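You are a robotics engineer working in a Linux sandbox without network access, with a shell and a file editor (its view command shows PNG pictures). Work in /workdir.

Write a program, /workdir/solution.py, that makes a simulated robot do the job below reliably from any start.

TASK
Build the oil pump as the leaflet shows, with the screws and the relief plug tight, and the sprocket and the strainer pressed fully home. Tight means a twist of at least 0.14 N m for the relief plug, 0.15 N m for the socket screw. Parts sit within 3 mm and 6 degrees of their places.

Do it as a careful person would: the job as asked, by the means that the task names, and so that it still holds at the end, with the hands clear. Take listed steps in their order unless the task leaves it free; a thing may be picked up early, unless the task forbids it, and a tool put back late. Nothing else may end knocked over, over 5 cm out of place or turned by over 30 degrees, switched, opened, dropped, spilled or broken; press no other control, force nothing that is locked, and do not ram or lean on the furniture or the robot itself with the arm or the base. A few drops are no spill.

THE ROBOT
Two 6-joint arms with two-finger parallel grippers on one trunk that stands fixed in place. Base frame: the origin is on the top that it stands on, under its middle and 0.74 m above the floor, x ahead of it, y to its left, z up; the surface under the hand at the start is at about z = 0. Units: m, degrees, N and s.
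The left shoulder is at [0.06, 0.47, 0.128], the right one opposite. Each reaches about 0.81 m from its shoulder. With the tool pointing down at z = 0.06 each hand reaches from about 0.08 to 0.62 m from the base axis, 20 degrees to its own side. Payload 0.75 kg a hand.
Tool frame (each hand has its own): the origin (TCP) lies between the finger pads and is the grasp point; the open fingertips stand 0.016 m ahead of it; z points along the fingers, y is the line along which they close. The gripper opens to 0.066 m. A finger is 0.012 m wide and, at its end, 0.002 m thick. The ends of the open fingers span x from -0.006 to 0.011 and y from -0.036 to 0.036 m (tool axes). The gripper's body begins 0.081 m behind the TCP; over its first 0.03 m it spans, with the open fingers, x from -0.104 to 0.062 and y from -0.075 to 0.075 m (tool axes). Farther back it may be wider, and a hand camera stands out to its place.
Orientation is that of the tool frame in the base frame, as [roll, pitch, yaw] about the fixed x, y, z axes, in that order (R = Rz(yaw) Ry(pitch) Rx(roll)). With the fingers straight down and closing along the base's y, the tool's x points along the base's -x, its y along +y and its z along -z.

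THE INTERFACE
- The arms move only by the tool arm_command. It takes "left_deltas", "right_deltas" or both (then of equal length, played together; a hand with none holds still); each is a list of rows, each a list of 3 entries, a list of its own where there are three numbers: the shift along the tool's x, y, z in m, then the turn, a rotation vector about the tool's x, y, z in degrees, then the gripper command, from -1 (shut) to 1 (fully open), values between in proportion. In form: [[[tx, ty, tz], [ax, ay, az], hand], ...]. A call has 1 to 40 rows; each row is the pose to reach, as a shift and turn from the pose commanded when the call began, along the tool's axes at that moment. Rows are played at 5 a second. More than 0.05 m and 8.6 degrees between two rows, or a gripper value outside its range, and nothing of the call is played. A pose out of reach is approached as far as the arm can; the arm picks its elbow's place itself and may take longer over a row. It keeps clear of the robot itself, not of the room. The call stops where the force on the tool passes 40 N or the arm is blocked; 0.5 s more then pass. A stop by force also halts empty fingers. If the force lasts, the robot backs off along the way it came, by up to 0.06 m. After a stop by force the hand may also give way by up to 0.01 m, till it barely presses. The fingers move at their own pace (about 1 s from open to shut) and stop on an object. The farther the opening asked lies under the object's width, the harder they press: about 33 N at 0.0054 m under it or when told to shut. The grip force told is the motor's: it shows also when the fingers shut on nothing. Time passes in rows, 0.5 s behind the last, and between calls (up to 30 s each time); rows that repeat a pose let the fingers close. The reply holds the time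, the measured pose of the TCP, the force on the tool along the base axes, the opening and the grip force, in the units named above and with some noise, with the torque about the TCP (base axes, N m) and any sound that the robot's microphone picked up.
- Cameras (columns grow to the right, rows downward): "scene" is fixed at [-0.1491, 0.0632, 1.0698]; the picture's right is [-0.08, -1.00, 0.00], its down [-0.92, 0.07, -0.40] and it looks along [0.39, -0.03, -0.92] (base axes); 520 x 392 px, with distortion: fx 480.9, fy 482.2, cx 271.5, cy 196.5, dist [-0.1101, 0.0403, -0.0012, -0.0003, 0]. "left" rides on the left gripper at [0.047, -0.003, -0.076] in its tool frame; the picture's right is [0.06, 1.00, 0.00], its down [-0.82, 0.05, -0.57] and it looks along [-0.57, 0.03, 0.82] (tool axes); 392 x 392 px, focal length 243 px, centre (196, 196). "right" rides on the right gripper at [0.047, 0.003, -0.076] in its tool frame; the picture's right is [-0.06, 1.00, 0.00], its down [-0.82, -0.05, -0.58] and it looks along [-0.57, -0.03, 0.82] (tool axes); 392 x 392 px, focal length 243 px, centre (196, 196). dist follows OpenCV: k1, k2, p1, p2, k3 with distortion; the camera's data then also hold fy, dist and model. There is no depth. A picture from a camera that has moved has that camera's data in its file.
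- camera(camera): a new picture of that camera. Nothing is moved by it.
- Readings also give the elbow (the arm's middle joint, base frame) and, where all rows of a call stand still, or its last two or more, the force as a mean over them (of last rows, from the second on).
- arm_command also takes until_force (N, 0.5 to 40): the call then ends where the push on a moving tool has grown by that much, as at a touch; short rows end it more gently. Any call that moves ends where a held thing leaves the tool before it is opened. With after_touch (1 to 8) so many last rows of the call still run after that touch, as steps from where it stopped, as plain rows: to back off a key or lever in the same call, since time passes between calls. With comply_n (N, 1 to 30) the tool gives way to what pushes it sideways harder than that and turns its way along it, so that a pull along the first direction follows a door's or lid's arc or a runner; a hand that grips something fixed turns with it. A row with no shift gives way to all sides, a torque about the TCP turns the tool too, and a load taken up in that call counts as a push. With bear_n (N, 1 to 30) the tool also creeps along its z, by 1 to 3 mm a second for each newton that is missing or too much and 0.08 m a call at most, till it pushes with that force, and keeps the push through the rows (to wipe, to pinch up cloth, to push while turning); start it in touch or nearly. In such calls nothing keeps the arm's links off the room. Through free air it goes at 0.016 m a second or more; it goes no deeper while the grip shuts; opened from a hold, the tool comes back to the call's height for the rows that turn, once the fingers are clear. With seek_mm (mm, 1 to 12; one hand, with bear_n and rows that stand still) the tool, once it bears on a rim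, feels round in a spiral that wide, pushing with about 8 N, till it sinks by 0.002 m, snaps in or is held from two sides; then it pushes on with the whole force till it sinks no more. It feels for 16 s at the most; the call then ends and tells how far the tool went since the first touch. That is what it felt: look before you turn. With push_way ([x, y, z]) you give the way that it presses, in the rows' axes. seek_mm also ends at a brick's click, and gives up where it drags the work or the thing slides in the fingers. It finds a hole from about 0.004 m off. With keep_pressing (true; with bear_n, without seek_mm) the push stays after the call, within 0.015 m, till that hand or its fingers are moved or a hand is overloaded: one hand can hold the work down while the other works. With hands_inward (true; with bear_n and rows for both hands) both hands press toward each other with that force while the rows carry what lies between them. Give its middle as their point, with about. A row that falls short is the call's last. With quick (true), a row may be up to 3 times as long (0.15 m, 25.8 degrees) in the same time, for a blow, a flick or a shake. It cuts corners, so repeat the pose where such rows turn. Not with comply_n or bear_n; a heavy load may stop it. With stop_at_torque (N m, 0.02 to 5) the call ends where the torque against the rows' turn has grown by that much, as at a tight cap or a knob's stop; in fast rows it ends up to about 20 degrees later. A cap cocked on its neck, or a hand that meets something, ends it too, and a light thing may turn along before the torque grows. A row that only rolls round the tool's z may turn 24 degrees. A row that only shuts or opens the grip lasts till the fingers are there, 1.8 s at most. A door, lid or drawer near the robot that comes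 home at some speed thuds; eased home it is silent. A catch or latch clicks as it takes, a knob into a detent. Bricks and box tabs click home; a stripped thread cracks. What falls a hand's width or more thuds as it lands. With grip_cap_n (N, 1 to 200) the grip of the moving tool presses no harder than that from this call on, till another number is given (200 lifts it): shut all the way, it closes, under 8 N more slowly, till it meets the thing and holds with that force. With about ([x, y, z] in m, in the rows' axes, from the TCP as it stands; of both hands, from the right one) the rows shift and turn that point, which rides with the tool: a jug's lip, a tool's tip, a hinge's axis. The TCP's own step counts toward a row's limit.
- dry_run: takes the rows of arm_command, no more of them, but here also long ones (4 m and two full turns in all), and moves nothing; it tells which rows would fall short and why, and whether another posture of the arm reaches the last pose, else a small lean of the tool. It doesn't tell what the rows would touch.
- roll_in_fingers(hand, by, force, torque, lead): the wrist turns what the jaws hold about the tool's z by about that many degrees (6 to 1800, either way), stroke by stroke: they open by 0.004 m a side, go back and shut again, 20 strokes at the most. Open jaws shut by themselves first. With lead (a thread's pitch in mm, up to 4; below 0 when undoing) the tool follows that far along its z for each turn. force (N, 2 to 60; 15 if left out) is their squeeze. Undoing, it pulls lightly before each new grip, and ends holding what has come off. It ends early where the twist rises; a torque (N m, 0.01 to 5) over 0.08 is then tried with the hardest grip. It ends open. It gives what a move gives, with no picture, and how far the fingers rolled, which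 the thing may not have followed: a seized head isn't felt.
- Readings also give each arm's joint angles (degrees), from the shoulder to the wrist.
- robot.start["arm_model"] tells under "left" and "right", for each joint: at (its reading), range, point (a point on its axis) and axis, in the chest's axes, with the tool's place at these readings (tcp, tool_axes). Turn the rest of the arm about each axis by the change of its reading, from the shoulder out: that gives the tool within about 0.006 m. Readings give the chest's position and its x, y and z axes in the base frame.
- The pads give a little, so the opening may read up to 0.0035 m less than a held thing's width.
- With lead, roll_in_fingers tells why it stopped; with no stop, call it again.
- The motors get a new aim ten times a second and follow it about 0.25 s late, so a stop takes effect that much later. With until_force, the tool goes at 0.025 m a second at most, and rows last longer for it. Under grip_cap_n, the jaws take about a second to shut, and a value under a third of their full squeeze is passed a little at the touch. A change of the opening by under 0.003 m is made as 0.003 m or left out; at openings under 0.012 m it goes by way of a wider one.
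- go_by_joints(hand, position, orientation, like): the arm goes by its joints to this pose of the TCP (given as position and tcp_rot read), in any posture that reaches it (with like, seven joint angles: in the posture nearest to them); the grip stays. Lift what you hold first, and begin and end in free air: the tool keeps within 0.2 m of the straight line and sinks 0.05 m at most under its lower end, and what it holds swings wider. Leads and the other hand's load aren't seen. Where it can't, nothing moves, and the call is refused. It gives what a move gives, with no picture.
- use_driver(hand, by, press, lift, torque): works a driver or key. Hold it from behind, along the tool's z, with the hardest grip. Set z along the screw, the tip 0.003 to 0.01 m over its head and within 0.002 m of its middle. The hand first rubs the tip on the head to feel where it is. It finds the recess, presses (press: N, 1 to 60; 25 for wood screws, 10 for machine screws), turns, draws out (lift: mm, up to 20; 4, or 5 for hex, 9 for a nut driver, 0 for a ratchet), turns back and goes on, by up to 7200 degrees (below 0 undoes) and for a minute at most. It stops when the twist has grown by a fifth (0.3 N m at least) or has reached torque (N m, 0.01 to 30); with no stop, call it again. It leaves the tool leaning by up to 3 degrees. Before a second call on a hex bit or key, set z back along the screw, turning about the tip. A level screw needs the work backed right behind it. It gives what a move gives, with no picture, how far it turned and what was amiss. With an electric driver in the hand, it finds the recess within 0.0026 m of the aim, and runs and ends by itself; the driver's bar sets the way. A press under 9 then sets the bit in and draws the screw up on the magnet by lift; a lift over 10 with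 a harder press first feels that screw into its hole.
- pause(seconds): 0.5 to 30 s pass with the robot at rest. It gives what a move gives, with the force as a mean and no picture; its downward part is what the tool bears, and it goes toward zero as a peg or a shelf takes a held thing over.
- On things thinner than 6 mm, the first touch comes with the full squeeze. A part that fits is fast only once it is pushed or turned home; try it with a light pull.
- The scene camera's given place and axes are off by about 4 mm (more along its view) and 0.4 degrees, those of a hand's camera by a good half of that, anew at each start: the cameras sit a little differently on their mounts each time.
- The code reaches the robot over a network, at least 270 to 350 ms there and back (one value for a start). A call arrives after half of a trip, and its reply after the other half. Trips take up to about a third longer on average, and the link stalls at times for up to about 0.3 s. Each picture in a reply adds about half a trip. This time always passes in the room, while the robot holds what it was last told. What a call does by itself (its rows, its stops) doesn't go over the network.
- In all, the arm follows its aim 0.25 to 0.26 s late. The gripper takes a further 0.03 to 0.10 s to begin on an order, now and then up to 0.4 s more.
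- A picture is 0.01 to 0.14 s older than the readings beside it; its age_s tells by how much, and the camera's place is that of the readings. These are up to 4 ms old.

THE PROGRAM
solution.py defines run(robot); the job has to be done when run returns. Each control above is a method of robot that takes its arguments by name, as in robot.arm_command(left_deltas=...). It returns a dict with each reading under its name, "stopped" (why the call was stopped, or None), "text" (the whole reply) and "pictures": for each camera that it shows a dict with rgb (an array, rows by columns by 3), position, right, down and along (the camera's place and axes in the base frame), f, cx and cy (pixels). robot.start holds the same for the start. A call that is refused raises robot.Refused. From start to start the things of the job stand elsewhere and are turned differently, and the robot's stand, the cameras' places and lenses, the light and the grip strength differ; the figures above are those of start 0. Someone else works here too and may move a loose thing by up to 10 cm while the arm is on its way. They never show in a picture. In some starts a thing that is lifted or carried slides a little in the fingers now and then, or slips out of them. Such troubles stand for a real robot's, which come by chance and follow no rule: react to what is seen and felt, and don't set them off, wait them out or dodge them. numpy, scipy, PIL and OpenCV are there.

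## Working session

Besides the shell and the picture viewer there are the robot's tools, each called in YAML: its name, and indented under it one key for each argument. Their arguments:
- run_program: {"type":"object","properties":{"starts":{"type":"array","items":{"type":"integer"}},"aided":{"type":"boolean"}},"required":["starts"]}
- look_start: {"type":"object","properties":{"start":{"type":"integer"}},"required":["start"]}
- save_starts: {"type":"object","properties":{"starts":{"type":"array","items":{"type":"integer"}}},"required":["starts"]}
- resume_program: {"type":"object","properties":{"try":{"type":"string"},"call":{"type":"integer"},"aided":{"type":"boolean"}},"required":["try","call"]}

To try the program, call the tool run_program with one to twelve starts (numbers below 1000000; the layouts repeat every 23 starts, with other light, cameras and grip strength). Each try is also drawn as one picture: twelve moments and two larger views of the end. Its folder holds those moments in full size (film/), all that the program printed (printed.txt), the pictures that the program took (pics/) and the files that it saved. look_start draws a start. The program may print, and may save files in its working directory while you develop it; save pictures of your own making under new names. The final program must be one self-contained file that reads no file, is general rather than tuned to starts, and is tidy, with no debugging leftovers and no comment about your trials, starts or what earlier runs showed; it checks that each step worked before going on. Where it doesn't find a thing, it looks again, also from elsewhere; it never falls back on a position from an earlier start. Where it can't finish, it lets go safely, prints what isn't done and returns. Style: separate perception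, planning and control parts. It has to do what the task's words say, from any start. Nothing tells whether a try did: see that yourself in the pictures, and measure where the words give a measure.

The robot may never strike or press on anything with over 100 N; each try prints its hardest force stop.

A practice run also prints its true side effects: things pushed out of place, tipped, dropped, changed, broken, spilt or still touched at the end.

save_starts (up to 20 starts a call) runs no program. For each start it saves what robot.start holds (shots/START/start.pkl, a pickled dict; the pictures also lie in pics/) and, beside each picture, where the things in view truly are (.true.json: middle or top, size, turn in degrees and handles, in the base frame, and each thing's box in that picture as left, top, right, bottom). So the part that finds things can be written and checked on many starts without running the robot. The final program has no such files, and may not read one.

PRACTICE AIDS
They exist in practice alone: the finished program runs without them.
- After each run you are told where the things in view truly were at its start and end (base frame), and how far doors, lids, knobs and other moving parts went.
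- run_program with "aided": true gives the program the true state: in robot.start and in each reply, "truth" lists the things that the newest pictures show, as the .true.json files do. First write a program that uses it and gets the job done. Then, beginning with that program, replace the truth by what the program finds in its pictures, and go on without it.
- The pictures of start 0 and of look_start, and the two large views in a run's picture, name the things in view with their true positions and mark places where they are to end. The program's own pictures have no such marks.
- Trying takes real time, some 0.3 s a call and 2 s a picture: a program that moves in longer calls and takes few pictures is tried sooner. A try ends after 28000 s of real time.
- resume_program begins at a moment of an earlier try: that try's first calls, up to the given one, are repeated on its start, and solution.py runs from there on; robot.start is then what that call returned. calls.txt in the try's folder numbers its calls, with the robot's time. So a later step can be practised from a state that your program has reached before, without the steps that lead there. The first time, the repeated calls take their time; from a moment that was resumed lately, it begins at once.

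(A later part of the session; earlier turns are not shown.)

View /workdir/runs/002_start1/pics/000_scene.png

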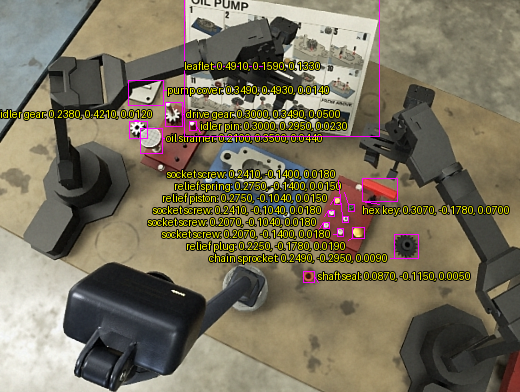

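```bash
cd /workdir; mkdir -p tmp; cat > tmp/mont.py <<'E'
import pickle, json, numpy as np, cv2
ims=[]
for s in range(20):
    d=pickle.load(open(f'shots/{s}/start.pkl','rb'))
    im=d['pictures']['scene']['rgb'][:,:,::-1].copy()
    cv2.putText(im,str(s),(5,20),0,0.7,(0,255,255),2)
    ims.append(im)
    p=d['pictures']['scene']
    print(s,p['position'],p['along'],p['f'],im.shape, d['left_position'],d['right_position'],d['chest position'])
for k in range(0,20,9):
    g=ims[k:k+9]
    while len(g)<9: g.append(np.zeros_like(ims[0]))
    cv2.imwrite(f'tmp/m{k}.png',np.vstack([np.hstack(g[i:i+3]) for i in (0,3,6)]))
from collections import defaultdict
T=defaultdict(list)
for s in range(20):
    seen=set()
    for c in ('scene','left','right'):
        for t in json.load(open(f'shots/{s}/pics/000_{c}.true.json'))['things']:
            k=(t['name'],tuple(t['centre']))
            if k in seen: continue
            seen.add(k)
            T[t['name']].append((s,t['centre'],t['yaw'],t['size'],t['tilt'],{k:v for k,v in t.items() if k not in('name','centre','yaw','size','tilt','box')}))
for n,v in T.items():
    print(n)
    for x in v[:20 if n!='socket screw' else 12]: print('   ',x)
E
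python3 tmp/mont.py
```

```text
0 [-0.1491  0.0632  1.0698] [ 0.3948 -0.0318 -0.9182] 480.9 (392, 520, 3) [0.3431, 0.082, 0.2348] [0.3368, -0.2469, 0.2363] [0.0001, 0.0001, 0.128]
1 [-0.0964 -0.107   1.0838] [ 0.278   0.1306 -0.9517] 470.0 (392, 520, 3) [0.3324, 0.1166, 0.2359] [0.3044, -0.177, 0.2362] [0.0, -0.0001, 0.128]
2 [-0.154  -0.3898  0.9396] [ 0.3494  0.4358 -0.8295] 479.2 (392, 520, 3) [0.3354, 0.1082, 0.235] [0.306, -0.1748, 0.2363] [-0.0001, 0.0001, 0.1281]
3 [-0.2088 -0.0029  1.1004] [ 0.3384  0.0222 -0.9407] 459.4 (392, 520, 3) [0.2881, 0.0112, 0.2348] [0.2958, -0.2954, 0.3133] [0.0001, -0.0, 0.1281]
4 [-0.1016 -0.0283  1.1034] [ 0.2901  0.0549 -0.9554] 483.0 (392, 520, 3) [0.2828, 0.0564, 0.2794] [0.3065, -0.1754, 0.2635] [-0.0001, 0.0002, 0.128]
5 [-0.0455 -0.5791  0.9221] [ 0.2016  0.6034 -0.7716] 473.9 (392, 520, 3) [0.3964, 0.4704, 0.2618] [0.3758, -0.4063, 0.2674] [-0.0001, 0.0001, 0.1278]
6 [-0.1452  0.7838  0.7716] [ 0.3674 -0.6459 -0.6692] 430.1 (392, 520, 3) [0.2841, 0.0459, 0.2594] [0.343, -0.2387, 0.2364] [-0.0, -0.0001, 0.1279]
7 [-0.099  -0.0233  1.0708] [ 0.3014  0.0377 -0.9528] 483.0 (392, 520, 3) [0.3485, 0.052, 0.2356] [0.3351, -0.2496, 0.2628] [-0.0001, 0.0, 0.1281]
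8 [-0.5107  0.7443  1.0508] [ 0.537  -0.4979 -0.681 ] 483.0 (392, 520, 3) [0.3953, 0.4712, 0.2033] [0.2736, -0.3165, 0.3448] [0.0002, 0.0001, 0.1279]
9 [-0.1096  0.0479  1.1146] [ 0.2766  0.0188 -0.9608] 483.0 (392, 520, 3) [0.3392, 0.0953, 0.2354] [0.3535, -0.222, 0.2366] [-0.0001, -0.0001, 0.128]
10 [-0.3637 -0.5732  0.5016] [ 0.6579  0.6204 -0.4269] 443.6 (392, 520, 3) [0.3429, 0.0793, 0.2346] [0.2723, -0.2254, 0.321] [-0.0002, 0.0001, 0.1279]
11 [-0.2687 -0.3136  0.9769] [ 0.5176  0.2958 -0.8029] 414.5 (392, 520, 3) [0.3962, 0.4695, 0.254] [0.3847, -0.41, 0.259] [-0.0001, 0.0001, 0.128]
12 [-0.3319 -0.3062  0.8771] [ 0.5662  0.3273 -0.7566] 475.8 (392, 520, 3) [0.3467, 0.0611, 0.2344] [0.2693, -0.2294, 0.3246] [-0.0001, 0.0001, 0.128]
13 [ 0.0108 -0.102   1.0894] [ 0.186   0.1102 -0.9763] 427.3 (392, 520, 3) [0.2856, 0.0374, 0.268] [0.3479, -0.2312, 0.237] [-0.0, -0.0002, 0.128]
14 [-0.0978  0.0584  1.0863] [ 0.3078 -0.0042 -0.9515] 483.0 (392, 520, 3) [0.342, 0.083, 0.2352] [0.3487, -0.2297, 0.2366] [0.0001, -0.0, 0.128]
15 [-0.326  -0.5854  0.8273] [ 0.5667  0.4853 -0.6658] 427.4 (392, 520, 3) [0.3967, 0.4697, 0.2809] [0.3476, -0.4754, 0.2855] [-0.0001, -0.0001, 0.1281]
16 [-0.1345  0.1137  1.0911] [ 0.3695 -0.0307 -0.9287] 466.3 (392, 520, 3) [0.3433, 0.0807, 0.2347] [0.3004, -0.1866, 0.2935] [-0.0001, -0.0001, 0.1281]
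17 [-0.5224  0.5736  0.5686] [ 0.7606 -0.4656 -0.4524] 393.2 (392, 520, 3) [0.3424, 0.0853, 0.2351] [0.292, -0.1986, 0.2881] [-0.0, 0.0, 0.1281]
18 [-0.2962 -0.5047  0.771 ] [ 0.5308  0.5227 -0.6671] 436.1 (392, 520, 3) [0.2812, 0.0629, 0.268] [0.3345, -0.2926, 0.2935] [0.0001, -0.0001, 0.1279]
19 [-0.1703 -0.4469  0.8675] [ 0.3938  0.4819 -0.7827] 460.2 (392, 520, 3) [0.3448, 0.072, 0.2345] [0.3302, -0.2556, 0.2367] [-0.0002, -0.0, 0.1281]
idler pin
    (0, [0.3, 0.295, 0.023], -90.0, [0.012, 0.012, 0.037], 0, {'foot_top_z': [0.004, 0.041]})
    (1, [0.3, 0.295, 0.023], -90.0, [0.012, 0.012, 0.037], 0, {'foot_top_z': [0.004, 0.041]})
    (2, [0.3, 0.295, 0.023], -90.0, [0.012, 0.012, 0.037], 0, {'foot_top_z': [0.004, 0.041]})
    (4, [0.3, 0.295, 0.023], -90.0, [0.012, 0.012, 0.037], 0, {'foot_top_z': [0.004, 0.041]})
    (5, [0.25, 0.245, 0.023], -90.0, [0.012, 0.012, 0.037], 0, {'foot_top_z': [0.004, 0.041]})
    (6, [0.3, 0.295, 0.023], -90.0, [0.012, 0.012, 0.037], 0, {'foot_top_z': [0.004, 0.041]})
    (7, [0.3, 0.295, 0.023], -90.0, [0.012, 0.012, 0.037], 0, {'foot_top_z': [0.004, 0.041]})
    (8, [0.25, 0.245, 0.023], -90.0, [0.012, 0.012, 0.037], 0, {'foot_top_z': [0.004, 0.041]})
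    (9, [0.3, 0.295, 0.023], -90.0, [0.012, 0.012, 0.037], 0, {'foot_top_z': [0.004, 0.041]})
    (10, [0.3, 0.295, 0.023], -90.0, [0.012, 0.012, 0.037], 0, {'foot_top_z': [0.004, 0.041]})
    (11, [0.25, 0.245, 0.023], -90.0, [0.012, 0.012, 0.037], 0, {'foot_top_z': [0.004, 0.041]})
    (12, [0.3, 0.295, 0.023], -90.0, [0.012, 0.012, 0.037], 0, {'foot_top_z': [0.004, 0.041]})
    (14, [0.3, 0.295, 0.023], -90.0, [0.012, 0.012, 0.037], 0, {'foot_top_z': [0.004, 0.041]})
    (15, [0.25, 0.245, 0.023], -90.0, [0.012, 0.012, 0.037], 0, {'foot_top_z': [0.004, 0.041]})
    (16, [0.3, 0.295, 0.023], -90.0, [0.012, 0.012, 0.037], 0, {'foot_top_z': [0.004, 0.041]})
    (17, [0.3, 0.295, 0.023], -90.0, [0.012, 0.012, 0.037], 0, {'foot_top_z': [0.004, 0.041]})
    (18, [0.3, 0.295, 0.023], -90.0, [0.012, 0.012, 0.037], 0, {'foot_top_z': [0.004, 0.041]})
    (19, [0.3, 0.295, 0.023], -90.0, [0.012, 0.012, 0.037], 0, {'foot_top_z': [0.004, 0.041]})
drive gear
    (0, [0.3, 0.349, 0.05], -90.0, [0.038, 0.038, 0.092], 0, {'foot_top_z': [0.004, 0.096]})
    (1, [0.3, 0.349, 0.05], -90.0, [0.038, 0.038, 0.092], 0, {'foot_top_z': [0.004, 0.096]})
    (2, [0.3, 0.35, 0.05], -90.0, [0.038, 0.038, 0.092], 0, {'foot_top_z': [0.004, 0.096]})
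    (3, [0.25, 0.349, 0.05], -90.0, [0.038, 0.038, 0.092], 0, {'foot_top_z': [0.004, 0.096]})
    (4, [0.3, 0.349, 0.05], -90.0, [0.038, 0.038, 0.092], 0, {'foot_top_z': [0.004, 0.096]})
    (5, [0.25, 0.299, 0.05], -90.0, [0.038, 0.038, 0.092], 0, {'foot_top_z': [0.004, 0.096]})
    (6, [0.3, 0.349, 0.05], -90.0, [0.038, 0.038, 0.092], 0, {'foot_top_z': [0.004, 0.096]})
    (7, [0.3, 0.349, 0.05], -90.0, [0.038, 0.038, 0.092], 0, {'foot_top_z': [0.004, 0.096]})
    (8, [0.25, 0.3, 0.05], -90.0, [0.038, 0.038, 0.092], 0, {'foot_top_z': [0.004, 0.096]})
    (9, [0.3, 0.349, 0.05], -90.0, [0.038, 0.038, 0.092], 0, {'foot_top_z': [0.004, 0.096]})
    (10, [0.3, 0.349, 0.05], -90.0, [0.038, 0.038, 0.092], 0, {'foot_top_z': [0.004, 0.096]})
    (11, [0.25, 0.299, 0.05], -90.0, [0.038, 0.038, 0.092], 0, {'foot_top_z': [0.004, 0.096]})
    (12, [0.3, 0.349, 0.05], -90.0, [0.038, 0.038, 0.092], 0, {'foot_top_z': [0.004, 0.096]})
    (14, [0.3, 0.349, 0.05], -90.0, [0.038, 0.038, 0.092], 0, {'foot_top_z': [0.004, 0.096]})
    (15, [0.25, 0.299, 0.05], -90.0, [0.038, 0.038, 0.092], 0, {'foot_top_z': [0.004, 0.096]})
    (17, [0.3, 0.349, 0.05], -90.0, [0.038, 0.038, 0.092], 0, {'foot_top_z': [0.004, 0.096]})
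    (18, [0.3, 0.35, 0.05], -90.0, [0.038, 0.038, 0.092], 0, {'foot_top_z': [0.004, 0.096]})
    (19, [0.3, 0.35, 0.05], -90.0, [0.038, 0.038, 0.092], 0, {'foot_top_z': [0.004, 0.096]})
relief piston
    (0, [0.275, -0.104, 0.015], -90.0, [0.014, 0.014, 0.022], 0, {'foot_top_z': [0.004, 0.026]})
    (1, [0.275, -0.104, 0.015], -90.0, [0.014, 0.014, 0.022], 0, {'foot_top_z': [0.004, 0.026]})
    (2, [0.275, -0.104, 0.015], -90.0, [0.014, 0.014, 0.022], 0, {'foot_top_z': [0.004, 0.026]})
    (3, [0.225, -0.104, 0.015], -90.0, [0.014, 0.014, 0.022], 0, {'foot_top_z': [0.004, 0.026]})
    (4, [0.275, -0.104, 0.015], -90.0, [0.014, 0.014, 0.022], 0, {'foot_top_z': [0.004, 0.026]})
    (5, [0.225, -0.154, 0.015], -90.0, [0.014, 0.014, 0.022], 0, {'foot_top_z': [0.004, 0.026]})
    (6, [0.275, -0.104, 0.015], -90.0, [0.014, 0.014, 0.022], 0, {'foot_top_z': [0.004, 0.026]})
    (7, [0.275, -0.104, 0.015], -90.0, [0.014, 0.014, 0.022], 0, {'foot_top_z': [0.004, 0.026]})
    (8, [0.225, -0.154, 0.015], -90.0, [0.014, 0.014, 0.022], 0, {'foot_top_z': [0.004, 0.026]})
    (9, [0.275, -0.104, 0.015], -90.0, [0.014, 0.014, 0.022], 0, {'foot_top_z': [0.004, 0.026]})
    (10, [0.275, -0.104, 0.015], -90.0, [0.014, 0.014, 0.022], 0, {'foot_top_z': [0.004, 0.026]})
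    (11, [0.225, -0.154, 0.015], -90.0, [0.014, 0.014, 0.022], 0, {'foot_top_z': [0.004, 0.026]})
    (12, [0.275, -0.104, 0.015], -90.0, [0.014, 0.014, 0.022], 0, {'foot_top_z': [0.004, 0.026]})
    (13, [0.275, -0.104, 0.015], -90.0, [0.014, 0.014, 0.022], 0, {'foot_top_z': [0.004, 0.026]})
    (14, [0.275, -0.104, 0.015], -90.0, [0.014, 0.014, 0.022], 0, {'foot_top_z': [0.004, 0.026]})
    (15, [0.225, -0.154, 0.015], -90.0, [0.014, 0.014, 0.022], 0, {'foot_top_z': [0.004, 0.026]})
    (16, [0.275, -0.104, 0.015], -90.0, [0.014, 0.014, 0.022], 0, {'foot_top_z': [0.004, 0.026]})
    (17, [0.275, -0.104, 0.015], -90.0, [0.014, 0.014, 0.022], 0, {'foot_top_z': [0.004, 0.026]})
    (18, [0.275, -0.104, 0.015], -100.0, [0.014, 0.014, 0.022], 0, {'foot_top_z': [0.004, 0.026]})
    (19, [0.275, -0.104, 0.015], -90.0, [0.014, 0.014, 0.022], 0, {'foot_top_z': [0.004, 0.026]})
relief spring
    (0, [0.275, -0.14, 0.015], -90.0, [0.012, 0.012, 0.021], 0, {'foot_top_z': [0.004, 0.025]})
    (1, [0.275, -0.14, 0.015], -90.0, [0.012, 0.012, 0.021], 0, {'foot_top_z': [0.004, 0.025]})
    (2, [0.275, -0.14, 0.015], -90.0, [0.012, 0.012, 0.021], 0, {'foot_top_z': [0.004, 0.025]})
    (3, [0.225, -0.14, 0.015], -90.0, [0.012, 0.012, 0.021], 0, {'foot_top_z': [0.004, 0.025]})
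    (4, [0.275, -0.14, 0.015], -90.0, [0.012, 0.012, 0.021], 0, {'foot_top_z': [0.004, 0.025]})
    (5, [0.225, -0.19, 0.015], -90.0, [0.012, 0.012, 0.021], 0, {'foot_top_z': [0.004, 0.025]})
    (6, [0.275, -0.14, 0.015], -90.0, [0.012, 0.012, 0.021], 0, {'foot_top_z': [0.004, 0.025]})
    (7, [0.275, -0.14, 0.015], -90.0, [0.012, 0.012, 0.021], 0, {'foot_top_z': [0.004, 0.025]})
    (8, [0.225, -0.19, 0.015], -90.0, [0.012, 0.012, 0.021], 0, {'foot_top_z': [0.004, 0.025]})
    (9, [0.275, -0.14, 0.015], -90.0, [0.012, 0.012, 0.021], 0, {'foot_top_z': [0.004, 0.025]})
    (10, [0.275, -0.14, 0.015], -90.0, [0.012, 0.012, 0.021], 0, {'foot_top_z': [0.004, 0.025]})
    (11, [0.225, -0.19, 0.015], -90.0, [0.012, 0.012, 0.021], 0, {'foot_top_z': [0.004, 0.025]})
    (12, [0.275, -0.14, 0.015], -90.0, [0.012, 0.012, 0.021], 0, {'foot_top_z': [0.004, 0.025]})
    (13, [0.275, -0.14, 0.015], -90.0, [0.012, 0.012, 0.021], 0, {'foot_top_z': [0.004, 0.025]})
    (14, [0.275, -0.14, 0.015], -90.0, [0.012, 0.012, 0.021], 0, {'foot_top_z': [0.004, 0.025]})
    (15, [0.225, -0.19, 0.015], -90.0, [0.012, 0.012, 0.021], 0, {'foot_top_z': [0.004, 0.025]})
    (16, [0.275, -0.14, 0.015], -90.0, [0.012, 0.012, 0.021], 0, {'foot_top_z': [0.004, 0.025]})
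    (17, [0.275, -0.14, 0.015], -90.0, [0.012, 0.012, 0.021], 0, {'foot_top_z': [0.004, 0.025]})
    (18, [0.275, -0.14, 0.015], -90.0, [0.012, 0.012, 0.021], 0, {'foot_top_z': [0.004, 0.025]})
    (19, [0.275, -0.14, 0.015], -90.0, [0.012, 0.012, 0.021], 0, {'foot_top_z': [0.004, 0.025]})
pump cover
    (0, [0.413, 0.411, 0.014], -54.0, [0.116, 0.084, 0.027], 0, {'foot_top_z': [0.0, 0.027]})
    (1, [0.349, 0.493, 0.014], -82.0, [0.116, 0.084, 0.027], 0, {'foot_top_z': [0.0, 0.027]})
    (2, [0.366, 0.489, 0.014], -73.0, [0.116, 0.084, 0.027], 0, {'foot_top_z': [0.0, 0.027]})
    (3, [0.338, 0.475, 0.014], -105.0, [0.116, 0.084, 0.027], 0, {'foot_top_z': [0.0, 0.027]})
    (4, [0.418, 0.444, 0.014], -73.0, [0.116, 0.084, 0.027], 0, {'foot_top_z': [0.0, 0.027]})
    (5, [0.333, 0.437, 0.014], -97.0, [0.116, 0.084, 0.027], 0, {'foot_top_z': [0.0, 0.027]})
    (6, [0.294, 0.493, 0.014], -105.0, [0.116, 0.084, 0.027], 0, {'foot_top_z': [0.0, 0.027]})
    (8, [0.257, 0.43, 0.014], -87.0, [0.116, 0.084, 0.027], 0, {'foot_top_z': [0.0, 0.027]})
    (9, [0.373, 0.47, 0.014], -86.0, [0.116, 0.084, 0.027], 0, {'foot_top_z': [0.0, 0.027]})
    (10, [0.359, 0.479, 0.014], -105.0, [0.116, 0.084, 0.027], 0, {'foot_top_z': [0.0, 0.027]})
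    (11, [0.367, 0.373, 0.014], -126.0, [0.116, 0.084, 0.027], 0, {'foot_top_z': [0.0, 0.027]})
    (12, [0.404, 0.431, 0.014], -122.0, [0.116, 0.084, 0.027], 0, {'foot_top_z': [0.0, 0.027]})
    (13, [0.274, 0.481, 0.014], -95.0, [0.116, 0.084, 0.027], 0, {'foot_top_z': [0.0, 0.027]})
    (14, [0.335, 0.472, 0.014], -87.0, [0.116, 0.084, 0.027], 0, {'foot_top_z': [0.0, 0.027]})
    (15, [0.283, 0.41, 0.014], -88.0, [0.116, 0.084, 0.027], 0, {'foot_top_z': [0.0, 0.027]})
    (17, [0.283, 0.504, 0.014], -89.0, [0.116, 0.084, 0.027], 0, {'foot_top_z': [0.0, 0.027]})
    (18, [0.39, 0.479, 0.014], -120.0, [0.116, 0.084, 0.027], 0, {'foot_top_z': [0.0, 0.027]})
    (19, [0.318, 0.508, 0.014], -69.0, [0.116, 0.084, 0.027], 0, {'foot_top_z': [0.0, 0.027]})
shaft seal
    (0, [0.222, -0.25, 0.005], -102.0, [0.024, 0.024, 0.009], 0, {'foot_top_z': [0.0, 0.009]})
    (1, [0.087, -0.115, 0.005], -97.0, [0.024, 0.024, 0.009], 0, {'foot_top_z': [0.0, 0.009]})
    (2, [0.067, -0.157, 0.005], -54.0, [0.024, 0.024, 0.009], 0, {'foot_top_z': [0.0, 0.009]})
    (3, [0.082, -0.259, 0.005], -81.0, [0.024, 0.024, 0.009], 0, {'foot_top_z': [0.0, 0.009]})
    (4, [0.094, -0.134, 0.005], -90.0, [0.024, 0.024, 0.009], 0, {'foot_top_z': [0.0, 0.009]})
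    (5, [0.008, -0.17, 0.005], -128.0, [0.024, 0.024, 0.009], 0, {'foot_top_z': [0.0, 0.009]})
    (6, [0.076, -0.243, 0.005], -107.0, [0.024, 0.024, 0.009], 0, {'foot_top_z': [0.0, 0.009]})
    (7, [0.097, -0.188, 0.005], -55.0, [0.024, 0.024, 0.009], 0, {'foot_top_z': [0.0, 0.009]})
    (8, [0.017, -0.243, 0.005], -68.0, [0.024, 0.024, 0.009], 0, {'foot_top_z': [0.0, 0.009]})
    (9, [0.229, -0.233, 0.005], -94.0, [0.024, 0.024, 0.009], 0, {'foot_top_z': [0.0, 0.009]})
    (10, [0.049, -0.214, 0.005], -100.0, [0.024, 0.024, 0.009], 0, {'foot_top_z': [0.0, 0.009]})
    (11, [0.103, -0.206, 0.005], -120.0, [0.024, 0.024, 0.009], 0, {'foot_top_z': [0.0, 0.009]})
    (12, [0.111, -0.249, 0.005], -117.0, [0.024, 0.024, 0.009], 0, {'foot_top_z': [0.0, 0.009]})
    (13, [0.117, -0.217, 0.005], -101.0, [0.024, 0.024, 0.009], 0, {'foot_top_z': [0.0, 0.009]})
    (14, [0.224, -0.269, 0.005], -125.0, [0.024, 0.024, 0.009], 0, {'foot_top_z': [0.0, 0.009]})
    (15, [0.106, -0.321, 0.005], -76.0, [0.024, 0.024, 0.009], 0, {'foot_top_z': [0.0, 0.009]})
    (16, [0.145, -0.242, 0.005], -64.0, [0.024, 0.024, 0.009], 0, {'foot_top_z': [0.0, 0.009]})
    (17, [0.1, -0.186, 0.005], -114.0, [0.024, 0.024, 0.009], 0, {'foot_top_z': [0.0, 0.009]})
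    (18, [0.083, -0.229, 0.005], -69.0, [0.024, 0.024, 0.009], 0, {'foot_top_z': [0.0, 0.009]})
    (19, [0.112, -0.218, 0.005], -99.0, [0.024, 0.024, 0.009], 0, {'foot_top_z': [0.0, 0.009]})
relief plug
    (0, [0.225, -0.178, 0.019], -90.0, [0.028, 0.024, 0.02], 0, {'foot_top_z': [0.009, 0.029]})
    (1, [0.225, -0.178, 0.019], -90.0, [0.028, 0.024, 0.02], 0, {'foot_top_z': [0.009, 0.029]})
    (2, [0.225, -0.178, 0.019], -90.0, [0.028, 0.024, 0.02], 0, {'foot_top_z': [0.009, 0.029]})
    (3, [0.175, -0.178, 0.019], -90.0, [0.028, 0.024, 0.02], 0, {'foot_top_z': [0.009, 0.029]})
    (4, [0.225, -0.178, 0.019], -90.0, [0.028, 0.024, 0.02], 0, {'foot_top_z': [0.009, 0.029]})
    (5, [0.175, -0.228, 0.019], -90.0, [0.028, 0.024, 0.02], 0, {'foot_top_z': [0.009, 0.029]})
    (6, [0.225, -0.178, 0.019], -90.0, [0.028, 0.024, 0.02], 0, {'foot_top_z': [0.009, 0.029]})
    (7, [0.225, -0.178, 0.019], -90.0, [0.028, 0.024, 0.02], 0, {'foot_top_z': [0.009, 0.029]})
    (8, [0.175, -0.228, 0.019], -90.0, [0.028, 0.024, 0.02], 0, {'foot_top_z': [0.009, 0.029]})
    (9, [0.225, -0.178, 0.019], -90.0, [0.028, 0.024, 0.02], 0, {'foot_top_z': [0.009, 0.029]})
    (10, [0.225, -0.178, 0.019], -90.0, [0.028, 0.024, 0.02], 0, {'foot_top_z': [0.009, 0.029]})
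    (11, [0.175, -0.228, 0.019], -90.0, [0.028, 0.024, 0.02], 0, {'foot_top_z': [0.009, 0.029]})
    (12, [0.225, -0.178, 0.019], -90.0, [0.028, 0.024, 0.02], 0, {'foot_top_z': [0.009, 0.029]})
    (13, [0.225, -0.178, 0.019], -90.0, [0.028, 0.024, 0.02], 0, {'foot_top_z': [0.009, 0.029]})
    (14, [0.225, -0.178, 0.019], -90.0, [0.028, 0.024, 0.02], 0, {'foot_top_z': [0.009, 0.029]})
    (15, [0.175, -0.228, 0.019], -90.0, [0.028, 0.024, 0.02], 0, {'foot_top_z': [0.009, 0.029]})
    (16, [0.225, -0.178, 0.019], -90.0, [0.028, 0.024, 0.02], 0, {'foot_top_z': [0.009, 0.029]})
    (17, [0.225, -0.178, 0.019], -90.0, [0.028, 0.024, 0.02], 0, {'foot_top_z': [0.009, 0.029]})
    (18, [0.225, -0.178, 0.019], -90.0, [0.028, 0.024, 0.02], 0, {'foot_top_z': [0.009, 0.029]})
    (19, [0.225, -0.178, 0.019], -90.0, [0.028, 0.024, 0.02], 0, {'foot_top_z': [0.009, 0.029]})
chain sprocket
    (0, [0.246, -0.318, 0.009], -109.0, [0.054, 0.054, 0.018], 0, {'foot_top_z': [0.0, 0.018]})
    (1, [0.249, -0.295, 0.009], -56.0, [0.054, 0.054, 0.018], 0, {'foot_top_z': [0.0, 0.018]})
    (2, [0.252, -0.278, 0.009], -72.0, [0.054, 0.054, 0.018], 0, {'foot_top_z': [0.0, 0.018]})
    (3, [0.243, -0.317, 0.009], -93.0, [0.054, 0.054, 0.018], 0, {'foot_top_z': [0.0, 0.018]})
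    (4, [0.296, -0.305, 0.009], -80.0, [0.054, 0.054, 0.018], 0, {'foot_top_z': [0.0, 0.018]})
    (5, [0.251, -0.352, 0.009], -124.0, [0.054, 0.054, 0.018], 0, {'foot_top_z': [0.0, 0.018]})
    (6, [0.304, -0.313, 0.009], -113.0, [0.054, 0.054, 0.018], 0, {'foot_top_z': [0.0, 0.018]})
    (7, [0.167, -0.314, 0.009], -101.0, [0.054, 0.054, 0.018], 0, {'foot_top_z': [0.0, 0.018]})
    (8, [0.069, -0.326, 0.009], -73.0, [0.054, 0.054, 0.018], 0, {'foot_top_z': [0.0, 0.018]})
    (9, [0.292, -0.307, 0.009], -117.0, [0.054, 0.054, 0.018], 0, {'foot_top_z': [0.0, 0.018]})
    (10, [0.368, -0.254, 0.009], -99.0, [0.054, 0.054, 0.018], 0, {'foot_top_z': [0.0, 0.018]})
    (11, [0.245, -0.343, 0.009], -104.0, [0.054, 0.054, 0.018], 0, {'foot_top_z': [0.0, 0.018]})
    (12, [0.249, -0.29, 0.009], -113.0, [0.054, 0.054, 0.018], 0, {'foot_top_z': [0.0, 0.018]})
    (13, [0.372, -0.307, 0.009], -85.0, [0.054, 0.054, 0.018], 0, {'foot_top_z': [0.0, 0.018]})
    (14, [0.32, -0.284, 0.009], -73.0, [0.054, 0.054, 0.018], 0, {'foot_top_z': [0.0, 0.018]})
    (15, [0.21, -0.361, 0.009], -95.0, [0.054, 0.054, 0.018], 0, {'foot_top_z': [0.0, 0.018]})
    (16, [0.251, -0.312, 0.009], -91.0, [0.054, 0.054, 0.018], 0, {'foot_top_z': [0.0, 0.018]})
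    (17, [0.377, -0.267, 0.009], -97.0, [0.054, 0.054, 0.018], 0, {'foot_top_z': [0.0, 0.018]})
    (18, [0.363, -0.302, 0.009], -70.0, [0.054, 0.054, 0.018], 0, {'foot_top_z': [0.0, 0.018]})
    (19, [0.303, -0.288, 0.009], -94.0, [0.054, 0.054, 0.018], 0, {'foot_top_z': [0.0, 0.018]})
oil strainer
    (0, [0.21, 0.35, 0.044], -90.0, [0.05, 0.05, 0.08], 0, {'foot_top_z': [0.004, 0.084]})
    (1, [0.21, 0.35, 0.044], -90.0, [0.05, 0.05, 0.08], 0, {'foot_top_z': [0.004, 0.084]})
    (2, [0.21, 0.35, 0.044], -90.0, [0.05, 0.05, 0.08], 0, {'foot_top_z': [0.004, 0.084]})
    (3, [0.16, 0.35, 0.044], -90.0, [0.05, 0.05, 0.08], 0, {'foot_top_z': [0.004, 0.084]})
    (4, [0.21, 0.35, 0.044], -90.0, [0.05, 0.05, 0.08], 0, {'foot_top_z': [0.004, 0.084]})
    (5, [0.16, 0.3, 0.044], -90.0, [0.05, 0.05, 0.08], 0, {'foot_top_z': [0.004, 0.084]})
    (6, [0.21, 0.35, 0.044], -90.0, [0.05, 0.05, 0.08], 0, {'foot_top_z': [0.004, 0.084]})
    (7, [0.21, 0.35, 0.044], -90.0, [0.05, 0.05, 0.08], 0, {'foot_top_z': [0.004, 0.084]})
    (8, [0.16, 0.3, 0.044], -90.0, [0.05, 0.05, 0.08], 0, {'foot_top_z': [0.004, 0.084]})
    (9, [0.21, 0.35, 0.044], -90.0, [0.05, 0.05, 0.08], 0, {'foot_top_z': [0.004, 0.084]})
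    (10, [0.21, 0.35, 0.044], -90.0, [0.05, 0.05, 0.08], 0, {'foot_top_z': [0.004, 0.084]})
    (11, [0.16, 0.3, 0.044], -90.0, [0.05, 0.05, 0.08], 0, {'foot_top_z': [0.004, 0.084]})
    (12, [0.21, 0.35, 0.044], -90.0, [0.05, 0.05, 0.08], 0, {'foot_top_z': [0.004, 0.084]})
    (13, [0.21, 0.35, 0.044], -90.0, [0.05, 0.05, 0.08], 0, {'foot_top_z': [0.004, 0.084]})
    (14, [0.21, 0.35, 0.044], -90.0, [0.05, 0.05, 0.08], 0, {'foot_top_z': [0.004, 0.084]})
    (15, [0.16, 0.3, 0.044], -90.0, [0.05, 0.05, 0.08], 0, {'foot_top_z': [0.004, 0.084]})
    (16, [0.21, 0.35, 0.044], -90.0, [0.05, 0.05, 0.08], 0, {'foot_top_z': [0.004, 0.084]})
    (17, [0.21, 0.35, 0.044], -90.0, [0.05, 0.05, 0.08], 0, {'foot_top_z': [0.004, 0.084]})
    (18, [0.21, 0.35, 0.044], -90.0, [0.05, 0.05, 0.08], 0, {'foot_top_z': [0.004, 0.084]})
    (19, [0.21, 0.35, 0.044], -90.0, [0.05, 0.05, 0.08], 0, {'foot_top_z': [0.004, 0.084]})
socket screw
    (0, [0.207, -0.14, 0.018], -90.0, [0.013, 0.013, 0.028], 0, {'foot_top_z': [0.004, 0.032]})
    (0, [0.207, -0.104, 0.018], -90.0, [0.013, 0.013, 0.028], 0, {'foot_top_z': [0.004, 0.032]})
    (0, [0.241, -0.14, 0.018], -90.0, [0.013, 0.013, 0.028], 0, {'foot_top_z': [0.004, 0.032]})
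    (0, [0.241, -0.104, 0.018], -90.0, [0.013, 0.013, 0.028], 0, {'foot_top_z': [0.004, 0.032]})
    (1, [0.207, -0.14, 0.018], -90.0, [0.013, 0.013, 0.028], 0, {'foot_top_z': [0.004, 0.032]})
    (1, [0.207, -0.104, 0.018], -90.0, [0.013, 0.013, 0.028], 0, {'foot_top_z': [0.004, 0.032]})
    (1, [0.241, -0.14, 0.018], -90.0, [0.013, 0.013, 0.028], 0, {'foot_top_z': [0.004, 0.032]})
    (1, [0.241, -0.104, 0.018], -90.0, [0.013, 0.013, 0.028], 0, {'foot_top_z': [0.004, 0.032]})
    (2, [0.207, -0.14, 0.018], -90.0, [0.013, 0.013, 0.028], 0, {'foot_top_z': [0.004, 0.032]})
    (2, [0.207, -0.104, 0.018], -90.0, [0.013, 0.013, 0.028], 0, {'foot_top_z': [0.004, 0.032]})
    (2, [0.241, -0.14, 0.018], -90.0, [0.013, 0.013, 0.028], 0, {'foot_top_z': [0.004, 0.032]})
    (2, [0.241, -0.104, 0.018], -90.0, [0.013, 0.013, 0.028], 0, {'foot_top_z': [0.004, 0.032]})
hex key
    (0, [0.307, -0.178, 0.07], -90.0, [0.08, 0.018, 0.11], 0, {'foot_top_z': [0.015, 0.125]})
    (1, [0.307, -0.178, 0.07], -90.0, [0.08, 0.018, 0.11], 0, {'foot_top_z': [0.015, 0.125]})
    (2, [0.307, -0.178, 0.07], -90.0, [0.08, 0.018, 0.11], 0, {'foot_top_z': [0.015, 0.125]})
    (3, [0.257, -0.178, 0.07], -90.0, [0.08, 0.018, 0.11], 0, {'foot_top_z': [0.015, 0.125]})
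    (4, [0.307, -0.178, 0.07], -90.0, [0.08, 0.018, 0.11], 0, {'foot_top_z': [0.015, 0.125]})
    (5, [0.257, -0.228, 0.07], -90.0, [0.08, 0.018, 0.11], 0, {'foot_top_z': [0.015, 0.125]})
    (6, [0.307, -0.178, 0.07], -90.0, [0.08, 0.018, 0.11], 0, {'foot_top_z': [0.015, 0.125]})
    (7, [0.307, -0.178, 0.07], -90.0, [0.08, 0.018, 0.11], 0, {'foot_top_z': [0.015, 0.125]})
    (8, [0.257, -0.228, 0.07], -90.0, [0.08, 0.018, 0.11], 0, {'foot_top_z': [0.015, 0.125]})
    (9, [0.307, -0.178, 0.07], -90.0, [0.08, 0.018, 0.11], 0, {'foot_top_z': [0.015, 0.125]})
    (10, [0.307, -0.178, 0.07], -90.0, [0.08, 0.018, 0.11], 0, {'foot_top_z': [0.015, 0.125]})
    (11, [0.257, -0.228, 0.07], -90.0, [0.08, 0.018, 0.11], 0, {'foot_top_z': [0.015, 0.125]})
    (12, [0.307, -0.178, 0.07], -90.0, [0.08, 0.018, 0.11], 0, {'foot_top_z': [0.015, 0.125]})
    (13, [0.307, -0.178, 0.07], -90.0, [0.08, 0.018, 0.11], 0, {'foot_top_z': [0.015, 0.125]})
    (14, [0.307, -0.178, 0.07], -90.0, [0.08, 0.018, 0.11], 0, {'foot_top_z': [0.015, 0.125]})
    (15, [0.257, -0.228, 0.07], -90.0, [0.08, 0.018, 0.11], 0, {'foot_top_z': [0.015, 0.125]})
    (16, [0.307, -0.178, 0.07], -90.0, [0.08, 0.018, 0.11], 0, {'foot_top_z': [0.015, 0.125]})
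    (17, [0.307, -0.178, 0.07], -90.0, [0.08, 0.018, 0.11], 0, {'foot_top_z': [0.015, 0.125]})
    (18, [0.307, -0.178, 0.07], -90.0, [0.08, 0.018, 0.11], 0, {'foot_top_z': [0.015, 0.125]})
    (19, [0.307, -0.178, 0.07], -90.0, [0.08, 0.018, 0.11], 0, {'foot_top_z': [0.015, 0.125]})
leaflet
    (0, [0.507, -0.025, 0.133], -71.0, [0.42, 0.193, 0.265], 0, {'foot_top_z': [0.0, 0.265]})
    (1, [0.491, 0.159, 0.133], -75.0, [0.42, 0.193, 0.265], 0, {'foot_top_z': [0.0, 0.265]})
    (2, [0.499, 0.108, 0.133], -83.0, [0.42, 0.193, 0.265], 0, {'foot_top_z': [0.0, 0.265]})
    (3, [0.405, 0.022, 0.133], -88.0, [0.42, 0.193, 0.265], 0, {'foot_top_z': [0.0, 0.265]})
    (4, [0.472, 0.058, 0.133], -80.0, [0.42, 0.193, 0.265], 0, {'foot_top_z': [0.0, 0.265]})
    (5, [0.437, 0.118, 0.133], -82.0, [0.42, 0.193, 0.265], 0, {'foot_top_z': [0.0, 0.265]})
    (7, [0.527, 0.108, 0.133], -82.0, [0.42, 0.193, 0.265], 0, {'foot_top_z': [0.0, 0.265]})
    (8, [0.416, 0.068, 0.133], -83.0, [0.42, 0.193, 0.265], 0, {'foot_top_z': [0.0, 0.265]})
    (9, [0.469, 0.099, 0.133], -83.0, [0.42, 0.193, 0.265], 0, {'foot_top_z': [0.0, 0.265]})
    (10, [0.526, 0.022, 0.133], -91.0, [0.42, 0.193, 0.265], 0, {'foot_top_z': [0.0, 0.265]})
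    (12, [0.528, 0.099, 0.133], -104.0, [0.42, 0.193, 0.265], 0, {'foot_top_z': [0.0, 0.265]})
    (13, [0.534, 0.052, 0.133], -81.0, [0.42, 0.193, 0.265], 0, {'foot_top_z': [0.0, 0.265]})
    (14, [0.522, 0.026, 0.133], -86.0, [0.42, 0.193, 0.265], 0, {'foot_top_z': [0.0, 0.265]})
    (16, [0.499, 0.071, 0.133], -79.0, [0.42, 0.193, 0.265], 0, {'foot_top_z': [0.0, 0.265]})
    (17, [0.503, 0.145, 0.133], -73.0, [0.42, 0.193, 0.265], 0, {'foot_top_z': [0.0, 0.265]})
    (19, [0.512, 0.116, 0.133], -97.0, [0.42, 0.193, 0.265], 0, {'foot_top_z': [0.0, 0.265]})
idler gear
    (1, [0.238, 0.421, 0.012], -77.0, [0.038, 0.038, 0.024], 0, {'foot_top_z': [0.0, 0.024]})
    (2, [0.097, 0.317, 0.012], -60.0, [0.038, 0.038, 0.024], 0, {'foot_top_z': [0.0, 0.024]})
    (5, [0.06, 0.337, 0.012], -66.0, [0.038, 0.038, 0.024], 0, {'foot_top_z': [0.0, 0.024]})
    (6, [0.189, 0.471, 0.012], -116.0, [0.038, 0.038, 0.024], 0, {'foot_top_z': [0.0, 0.024]})
    (7, [0.08, 0.327, 0.012], -55.0, [0.038, 0.038, 0.024], 0, {'foot_top_z': [0.0, 0.024]})
    (8, [0.013, 0.303, 0.012], -94.0, [0.038, 0.038, 0.024], 0, {'foot_top_z': [0.0, 0.024]})
    (9, [0.195, 0.49, 0.012], -65.0, [0.038, 0.038, 0.024], 0, {'foot_top_z': [0.0, 0.024]})
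    (10, [0.25, 0.49, 0.012], -119.0, [0.038, 0.038, 0.024], 0, {'foot_top_z': [0.0, 0.024]})
    (11, [0.081, 0.341, 0.012], -53.0, [0.038, 0.038, 0.024], 0, {'foot_top_z': [0.0, 0.024]})
    (12, [0.3, 0.475, 0.012], -99.0, [0.038, 0.038, 0.024], 0, {'foot_top_z': [0.0, 0.024]})
    (13, [0.062, 0.328, 0.012], -116.0, [0.038, 0.038, 0.024], 0, {'foot_top_z': [0.0, 0.024]})
    (14, [0.204, 0.437, 0.012], -129.0, [0.038, 0.038, 0.024], 0, {'foot_top_z': [0.0, 0.024]})
    (15, [0.051, 0.302, 0.012], -69.0, [0.038, 0.038, 0.024], 0, {'foot_top_z': [0.0, 0.024]})
    (16, [0.186, 0.454, 0.012], -90.0, [0.038, 0.038, 0.024], 0, {'foot_top_z': [0.0, 0.024]})
    (17, [0.067, 0.317, 0.012], -70.0, [0.038, 0.038, 0.024], 0, {'foot_top_z': [0.0, 0.024]})
    (18, [0.224, 0.432, 0.012], -119.0, [0.038, 0.038, 0.024], 0, {'foot_top_z': [0.0, 0.024]})
    (19, [0.212, 0.431, 0.012], -76.0, [0.038, 0.038, 0.024], 0, {'foot_top_z': [0.0, 0.024]})
dowel
    (4, [0.247, 0.29, 0.016], -90.0, [0.008, 0.008, 0.024], 0, {'foot_top_z': [0.004, 0.028]})
    (6, [0.247, 0.29, 0.016], -90.0, [0.008, 0.008, 0.024], 0, {'foot_top_z': [0.004, 0.028]})
    (18, [0.247, 0.29, 0.016], -90.0, [0.008, 0.008, 0.024], 0, {'foot_top_z': [0.004, 0.028]})
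```

View /workdir/tmp/m0.png

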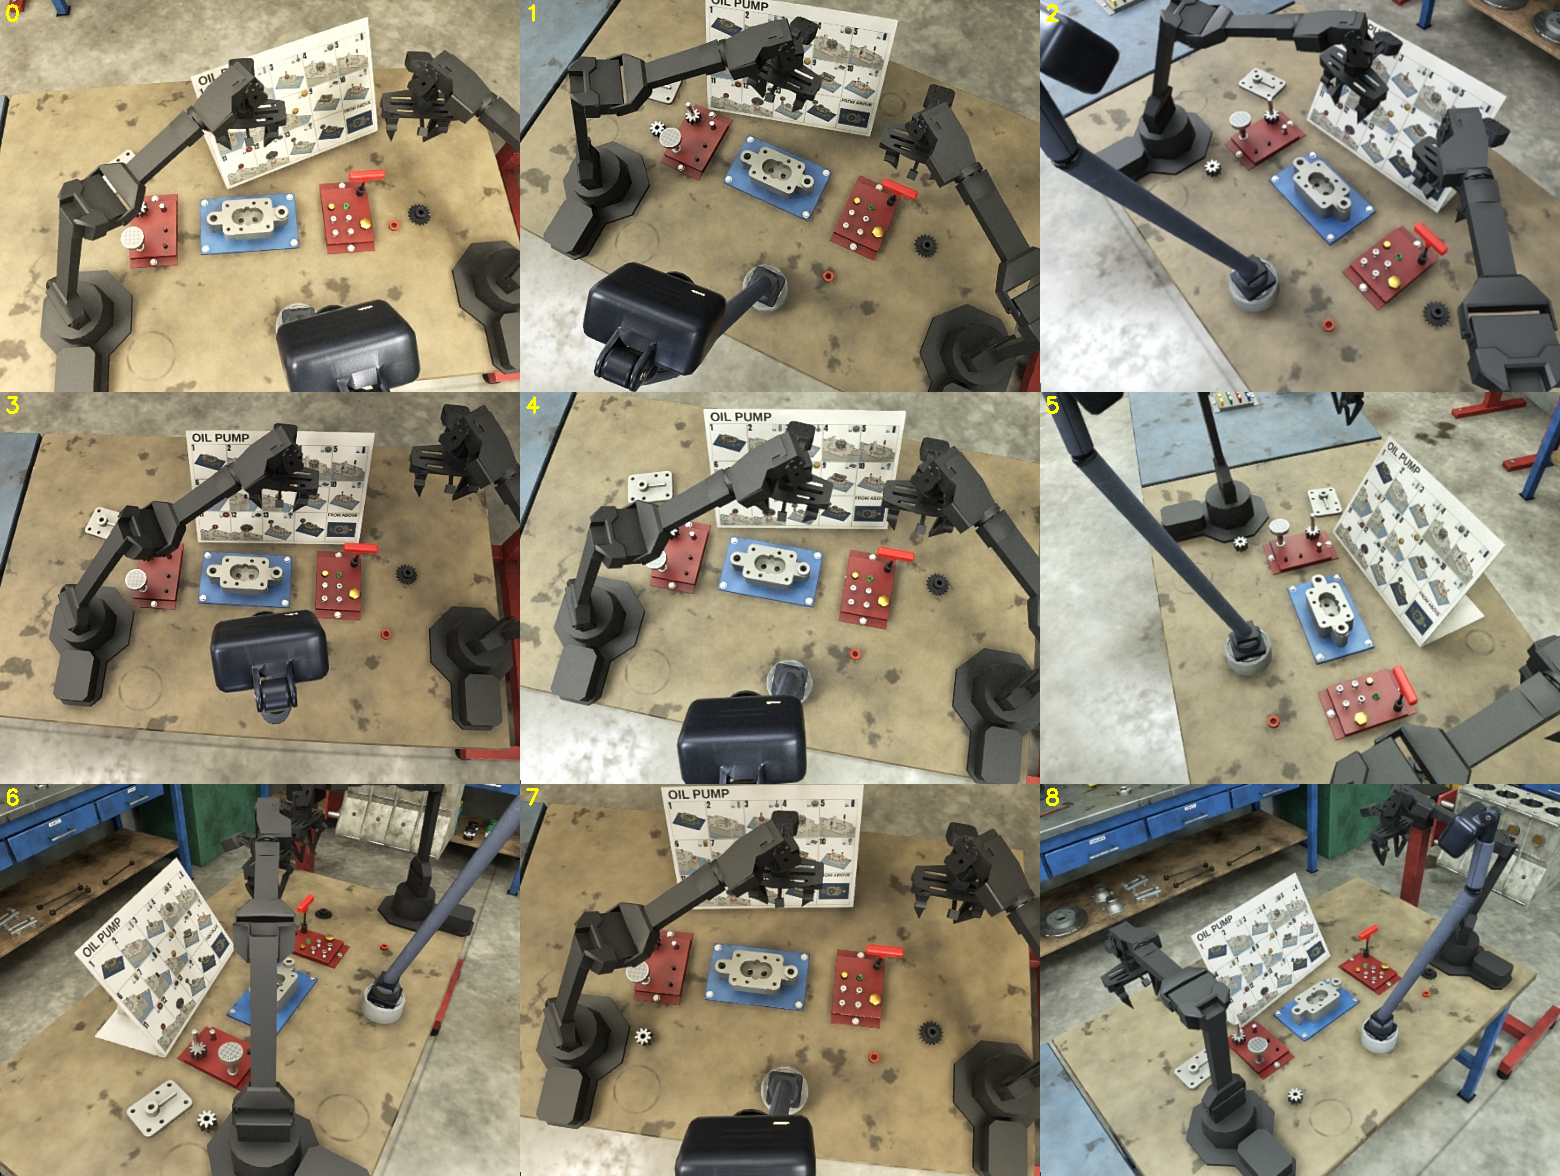

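```bash
cd /workdir; mkdir -p dev; cat > dev/base0.py <<'E'
import numpy as np, cv2, time, os, sys, json, pickle
from scipy.spatial.transform import Rotation as Rot

def rpy(r): return Rot.from_euler('xyz', r, degrees=True).as_matrix()
def rotv(v): return Rot.from_rotvec(np.radians(v)).as_matrix()
def logr(R): return np.degrees(Rot.from_matrix(R).as_rotvec())
DOWN = np.diag([-1.0, 1.0, -1.0])
def down(yaw=0, pitch=0): return rotv([0,0,yaw]) @ rotv([0,-pitch,0]) @ DOWN

class Arm:
    def __init__(s, robot, side):
        s.robot, s.side = robot, side
        s.take(robot.start)
        s.cp, s.cR = s.p.copy(), s.R.copy()
        s.g = 1.0
    def take(s, r):
        s.r = r
        s.p = np.array(r[s.side+'_position']); s.R = rpy(r[s.side+'_tcp_rot'])
    def move(s, p, R=None, g=None, step=0.03, astep=8.0, hold=0, **kw):
        p = np.array(p, float); R = s.cR if R is None else R
        g = s.g if g is None else g
        while True:
            d = s.cR.T @ (p - s.cp); a = logr(s.cR.T @ R)
            n = max(1, int(np.ceil(max(np.linalg.norm(d)/step, np.linalg.norm(a)/astep))))
            m = min(n, 40-hold)
            rows = [[list(d*i/n), list(a*i/n), g] for i in range(1, m+1)]
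            rows += [rows[-1]]*hold
            r = s.robot.arm_command(**{s.side+'_deltas': rows}, **kw)
            s.cp = s.cp + s.cR @ (d*m/n); s.cR = s.cR @ rotv(a*m/n); s.g = g
            s.take(r)
            if m == n or r['stopped']: return r
E
cat > dev/exp1.py <<'E'
def run(robot):
    print(os.getcwd(), os.listdir('.'), sys.version, [m for m in dir(robot) if not m.startswith('_')])
    try: print(os.listdir('/workdir'))
    except Exception as e: print(e)
    L, R = Arm(robot,'left'), Arm(robot,'right')
    print(json.dumps(robot.start.get('truth'))[:300])
    # leaflet face, start 10
    b = np.array([0.43,0.022,0.0]); up = np.array([0.452,0,0.892]); n = np.array([-0.892,0,0.452])
    camt = np.array([0.047,0,-0.076])
    r=R.move([0.25,-0.35,0.25], down())
    print(r['text']); print(r.keys(), r['pictures'].keys())
    for arm, ys in ((L,[0.168,0.084,0.0]),(R,[-0.084,-0.168])):
        for y in ys:
            for h in ([0.225,0.14,0.055]):
                Rt = down(0, 40 if h>0.1 else 30)
                tgt = b + up*h + np.array([0,y,0])
                look = Rt @ np.array([-0.33,0,0.94])
                cam = tgt - look*0.135
                p = cam - Rt@camt
                r = arm.move(p, Rt, hold=2)
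                print(arm.side, y, h, p.round(3), arm.p, r['stopped'])
                robot.camera(camera=arm.side)
        arm.move([0.25, 0.3 if arm is L else -0.3, 0.25], down())
    robot.camera(camera='scene')
E
cat dev/base0.py dev/exp1.py > solution.py
```

```text
(no output)
```

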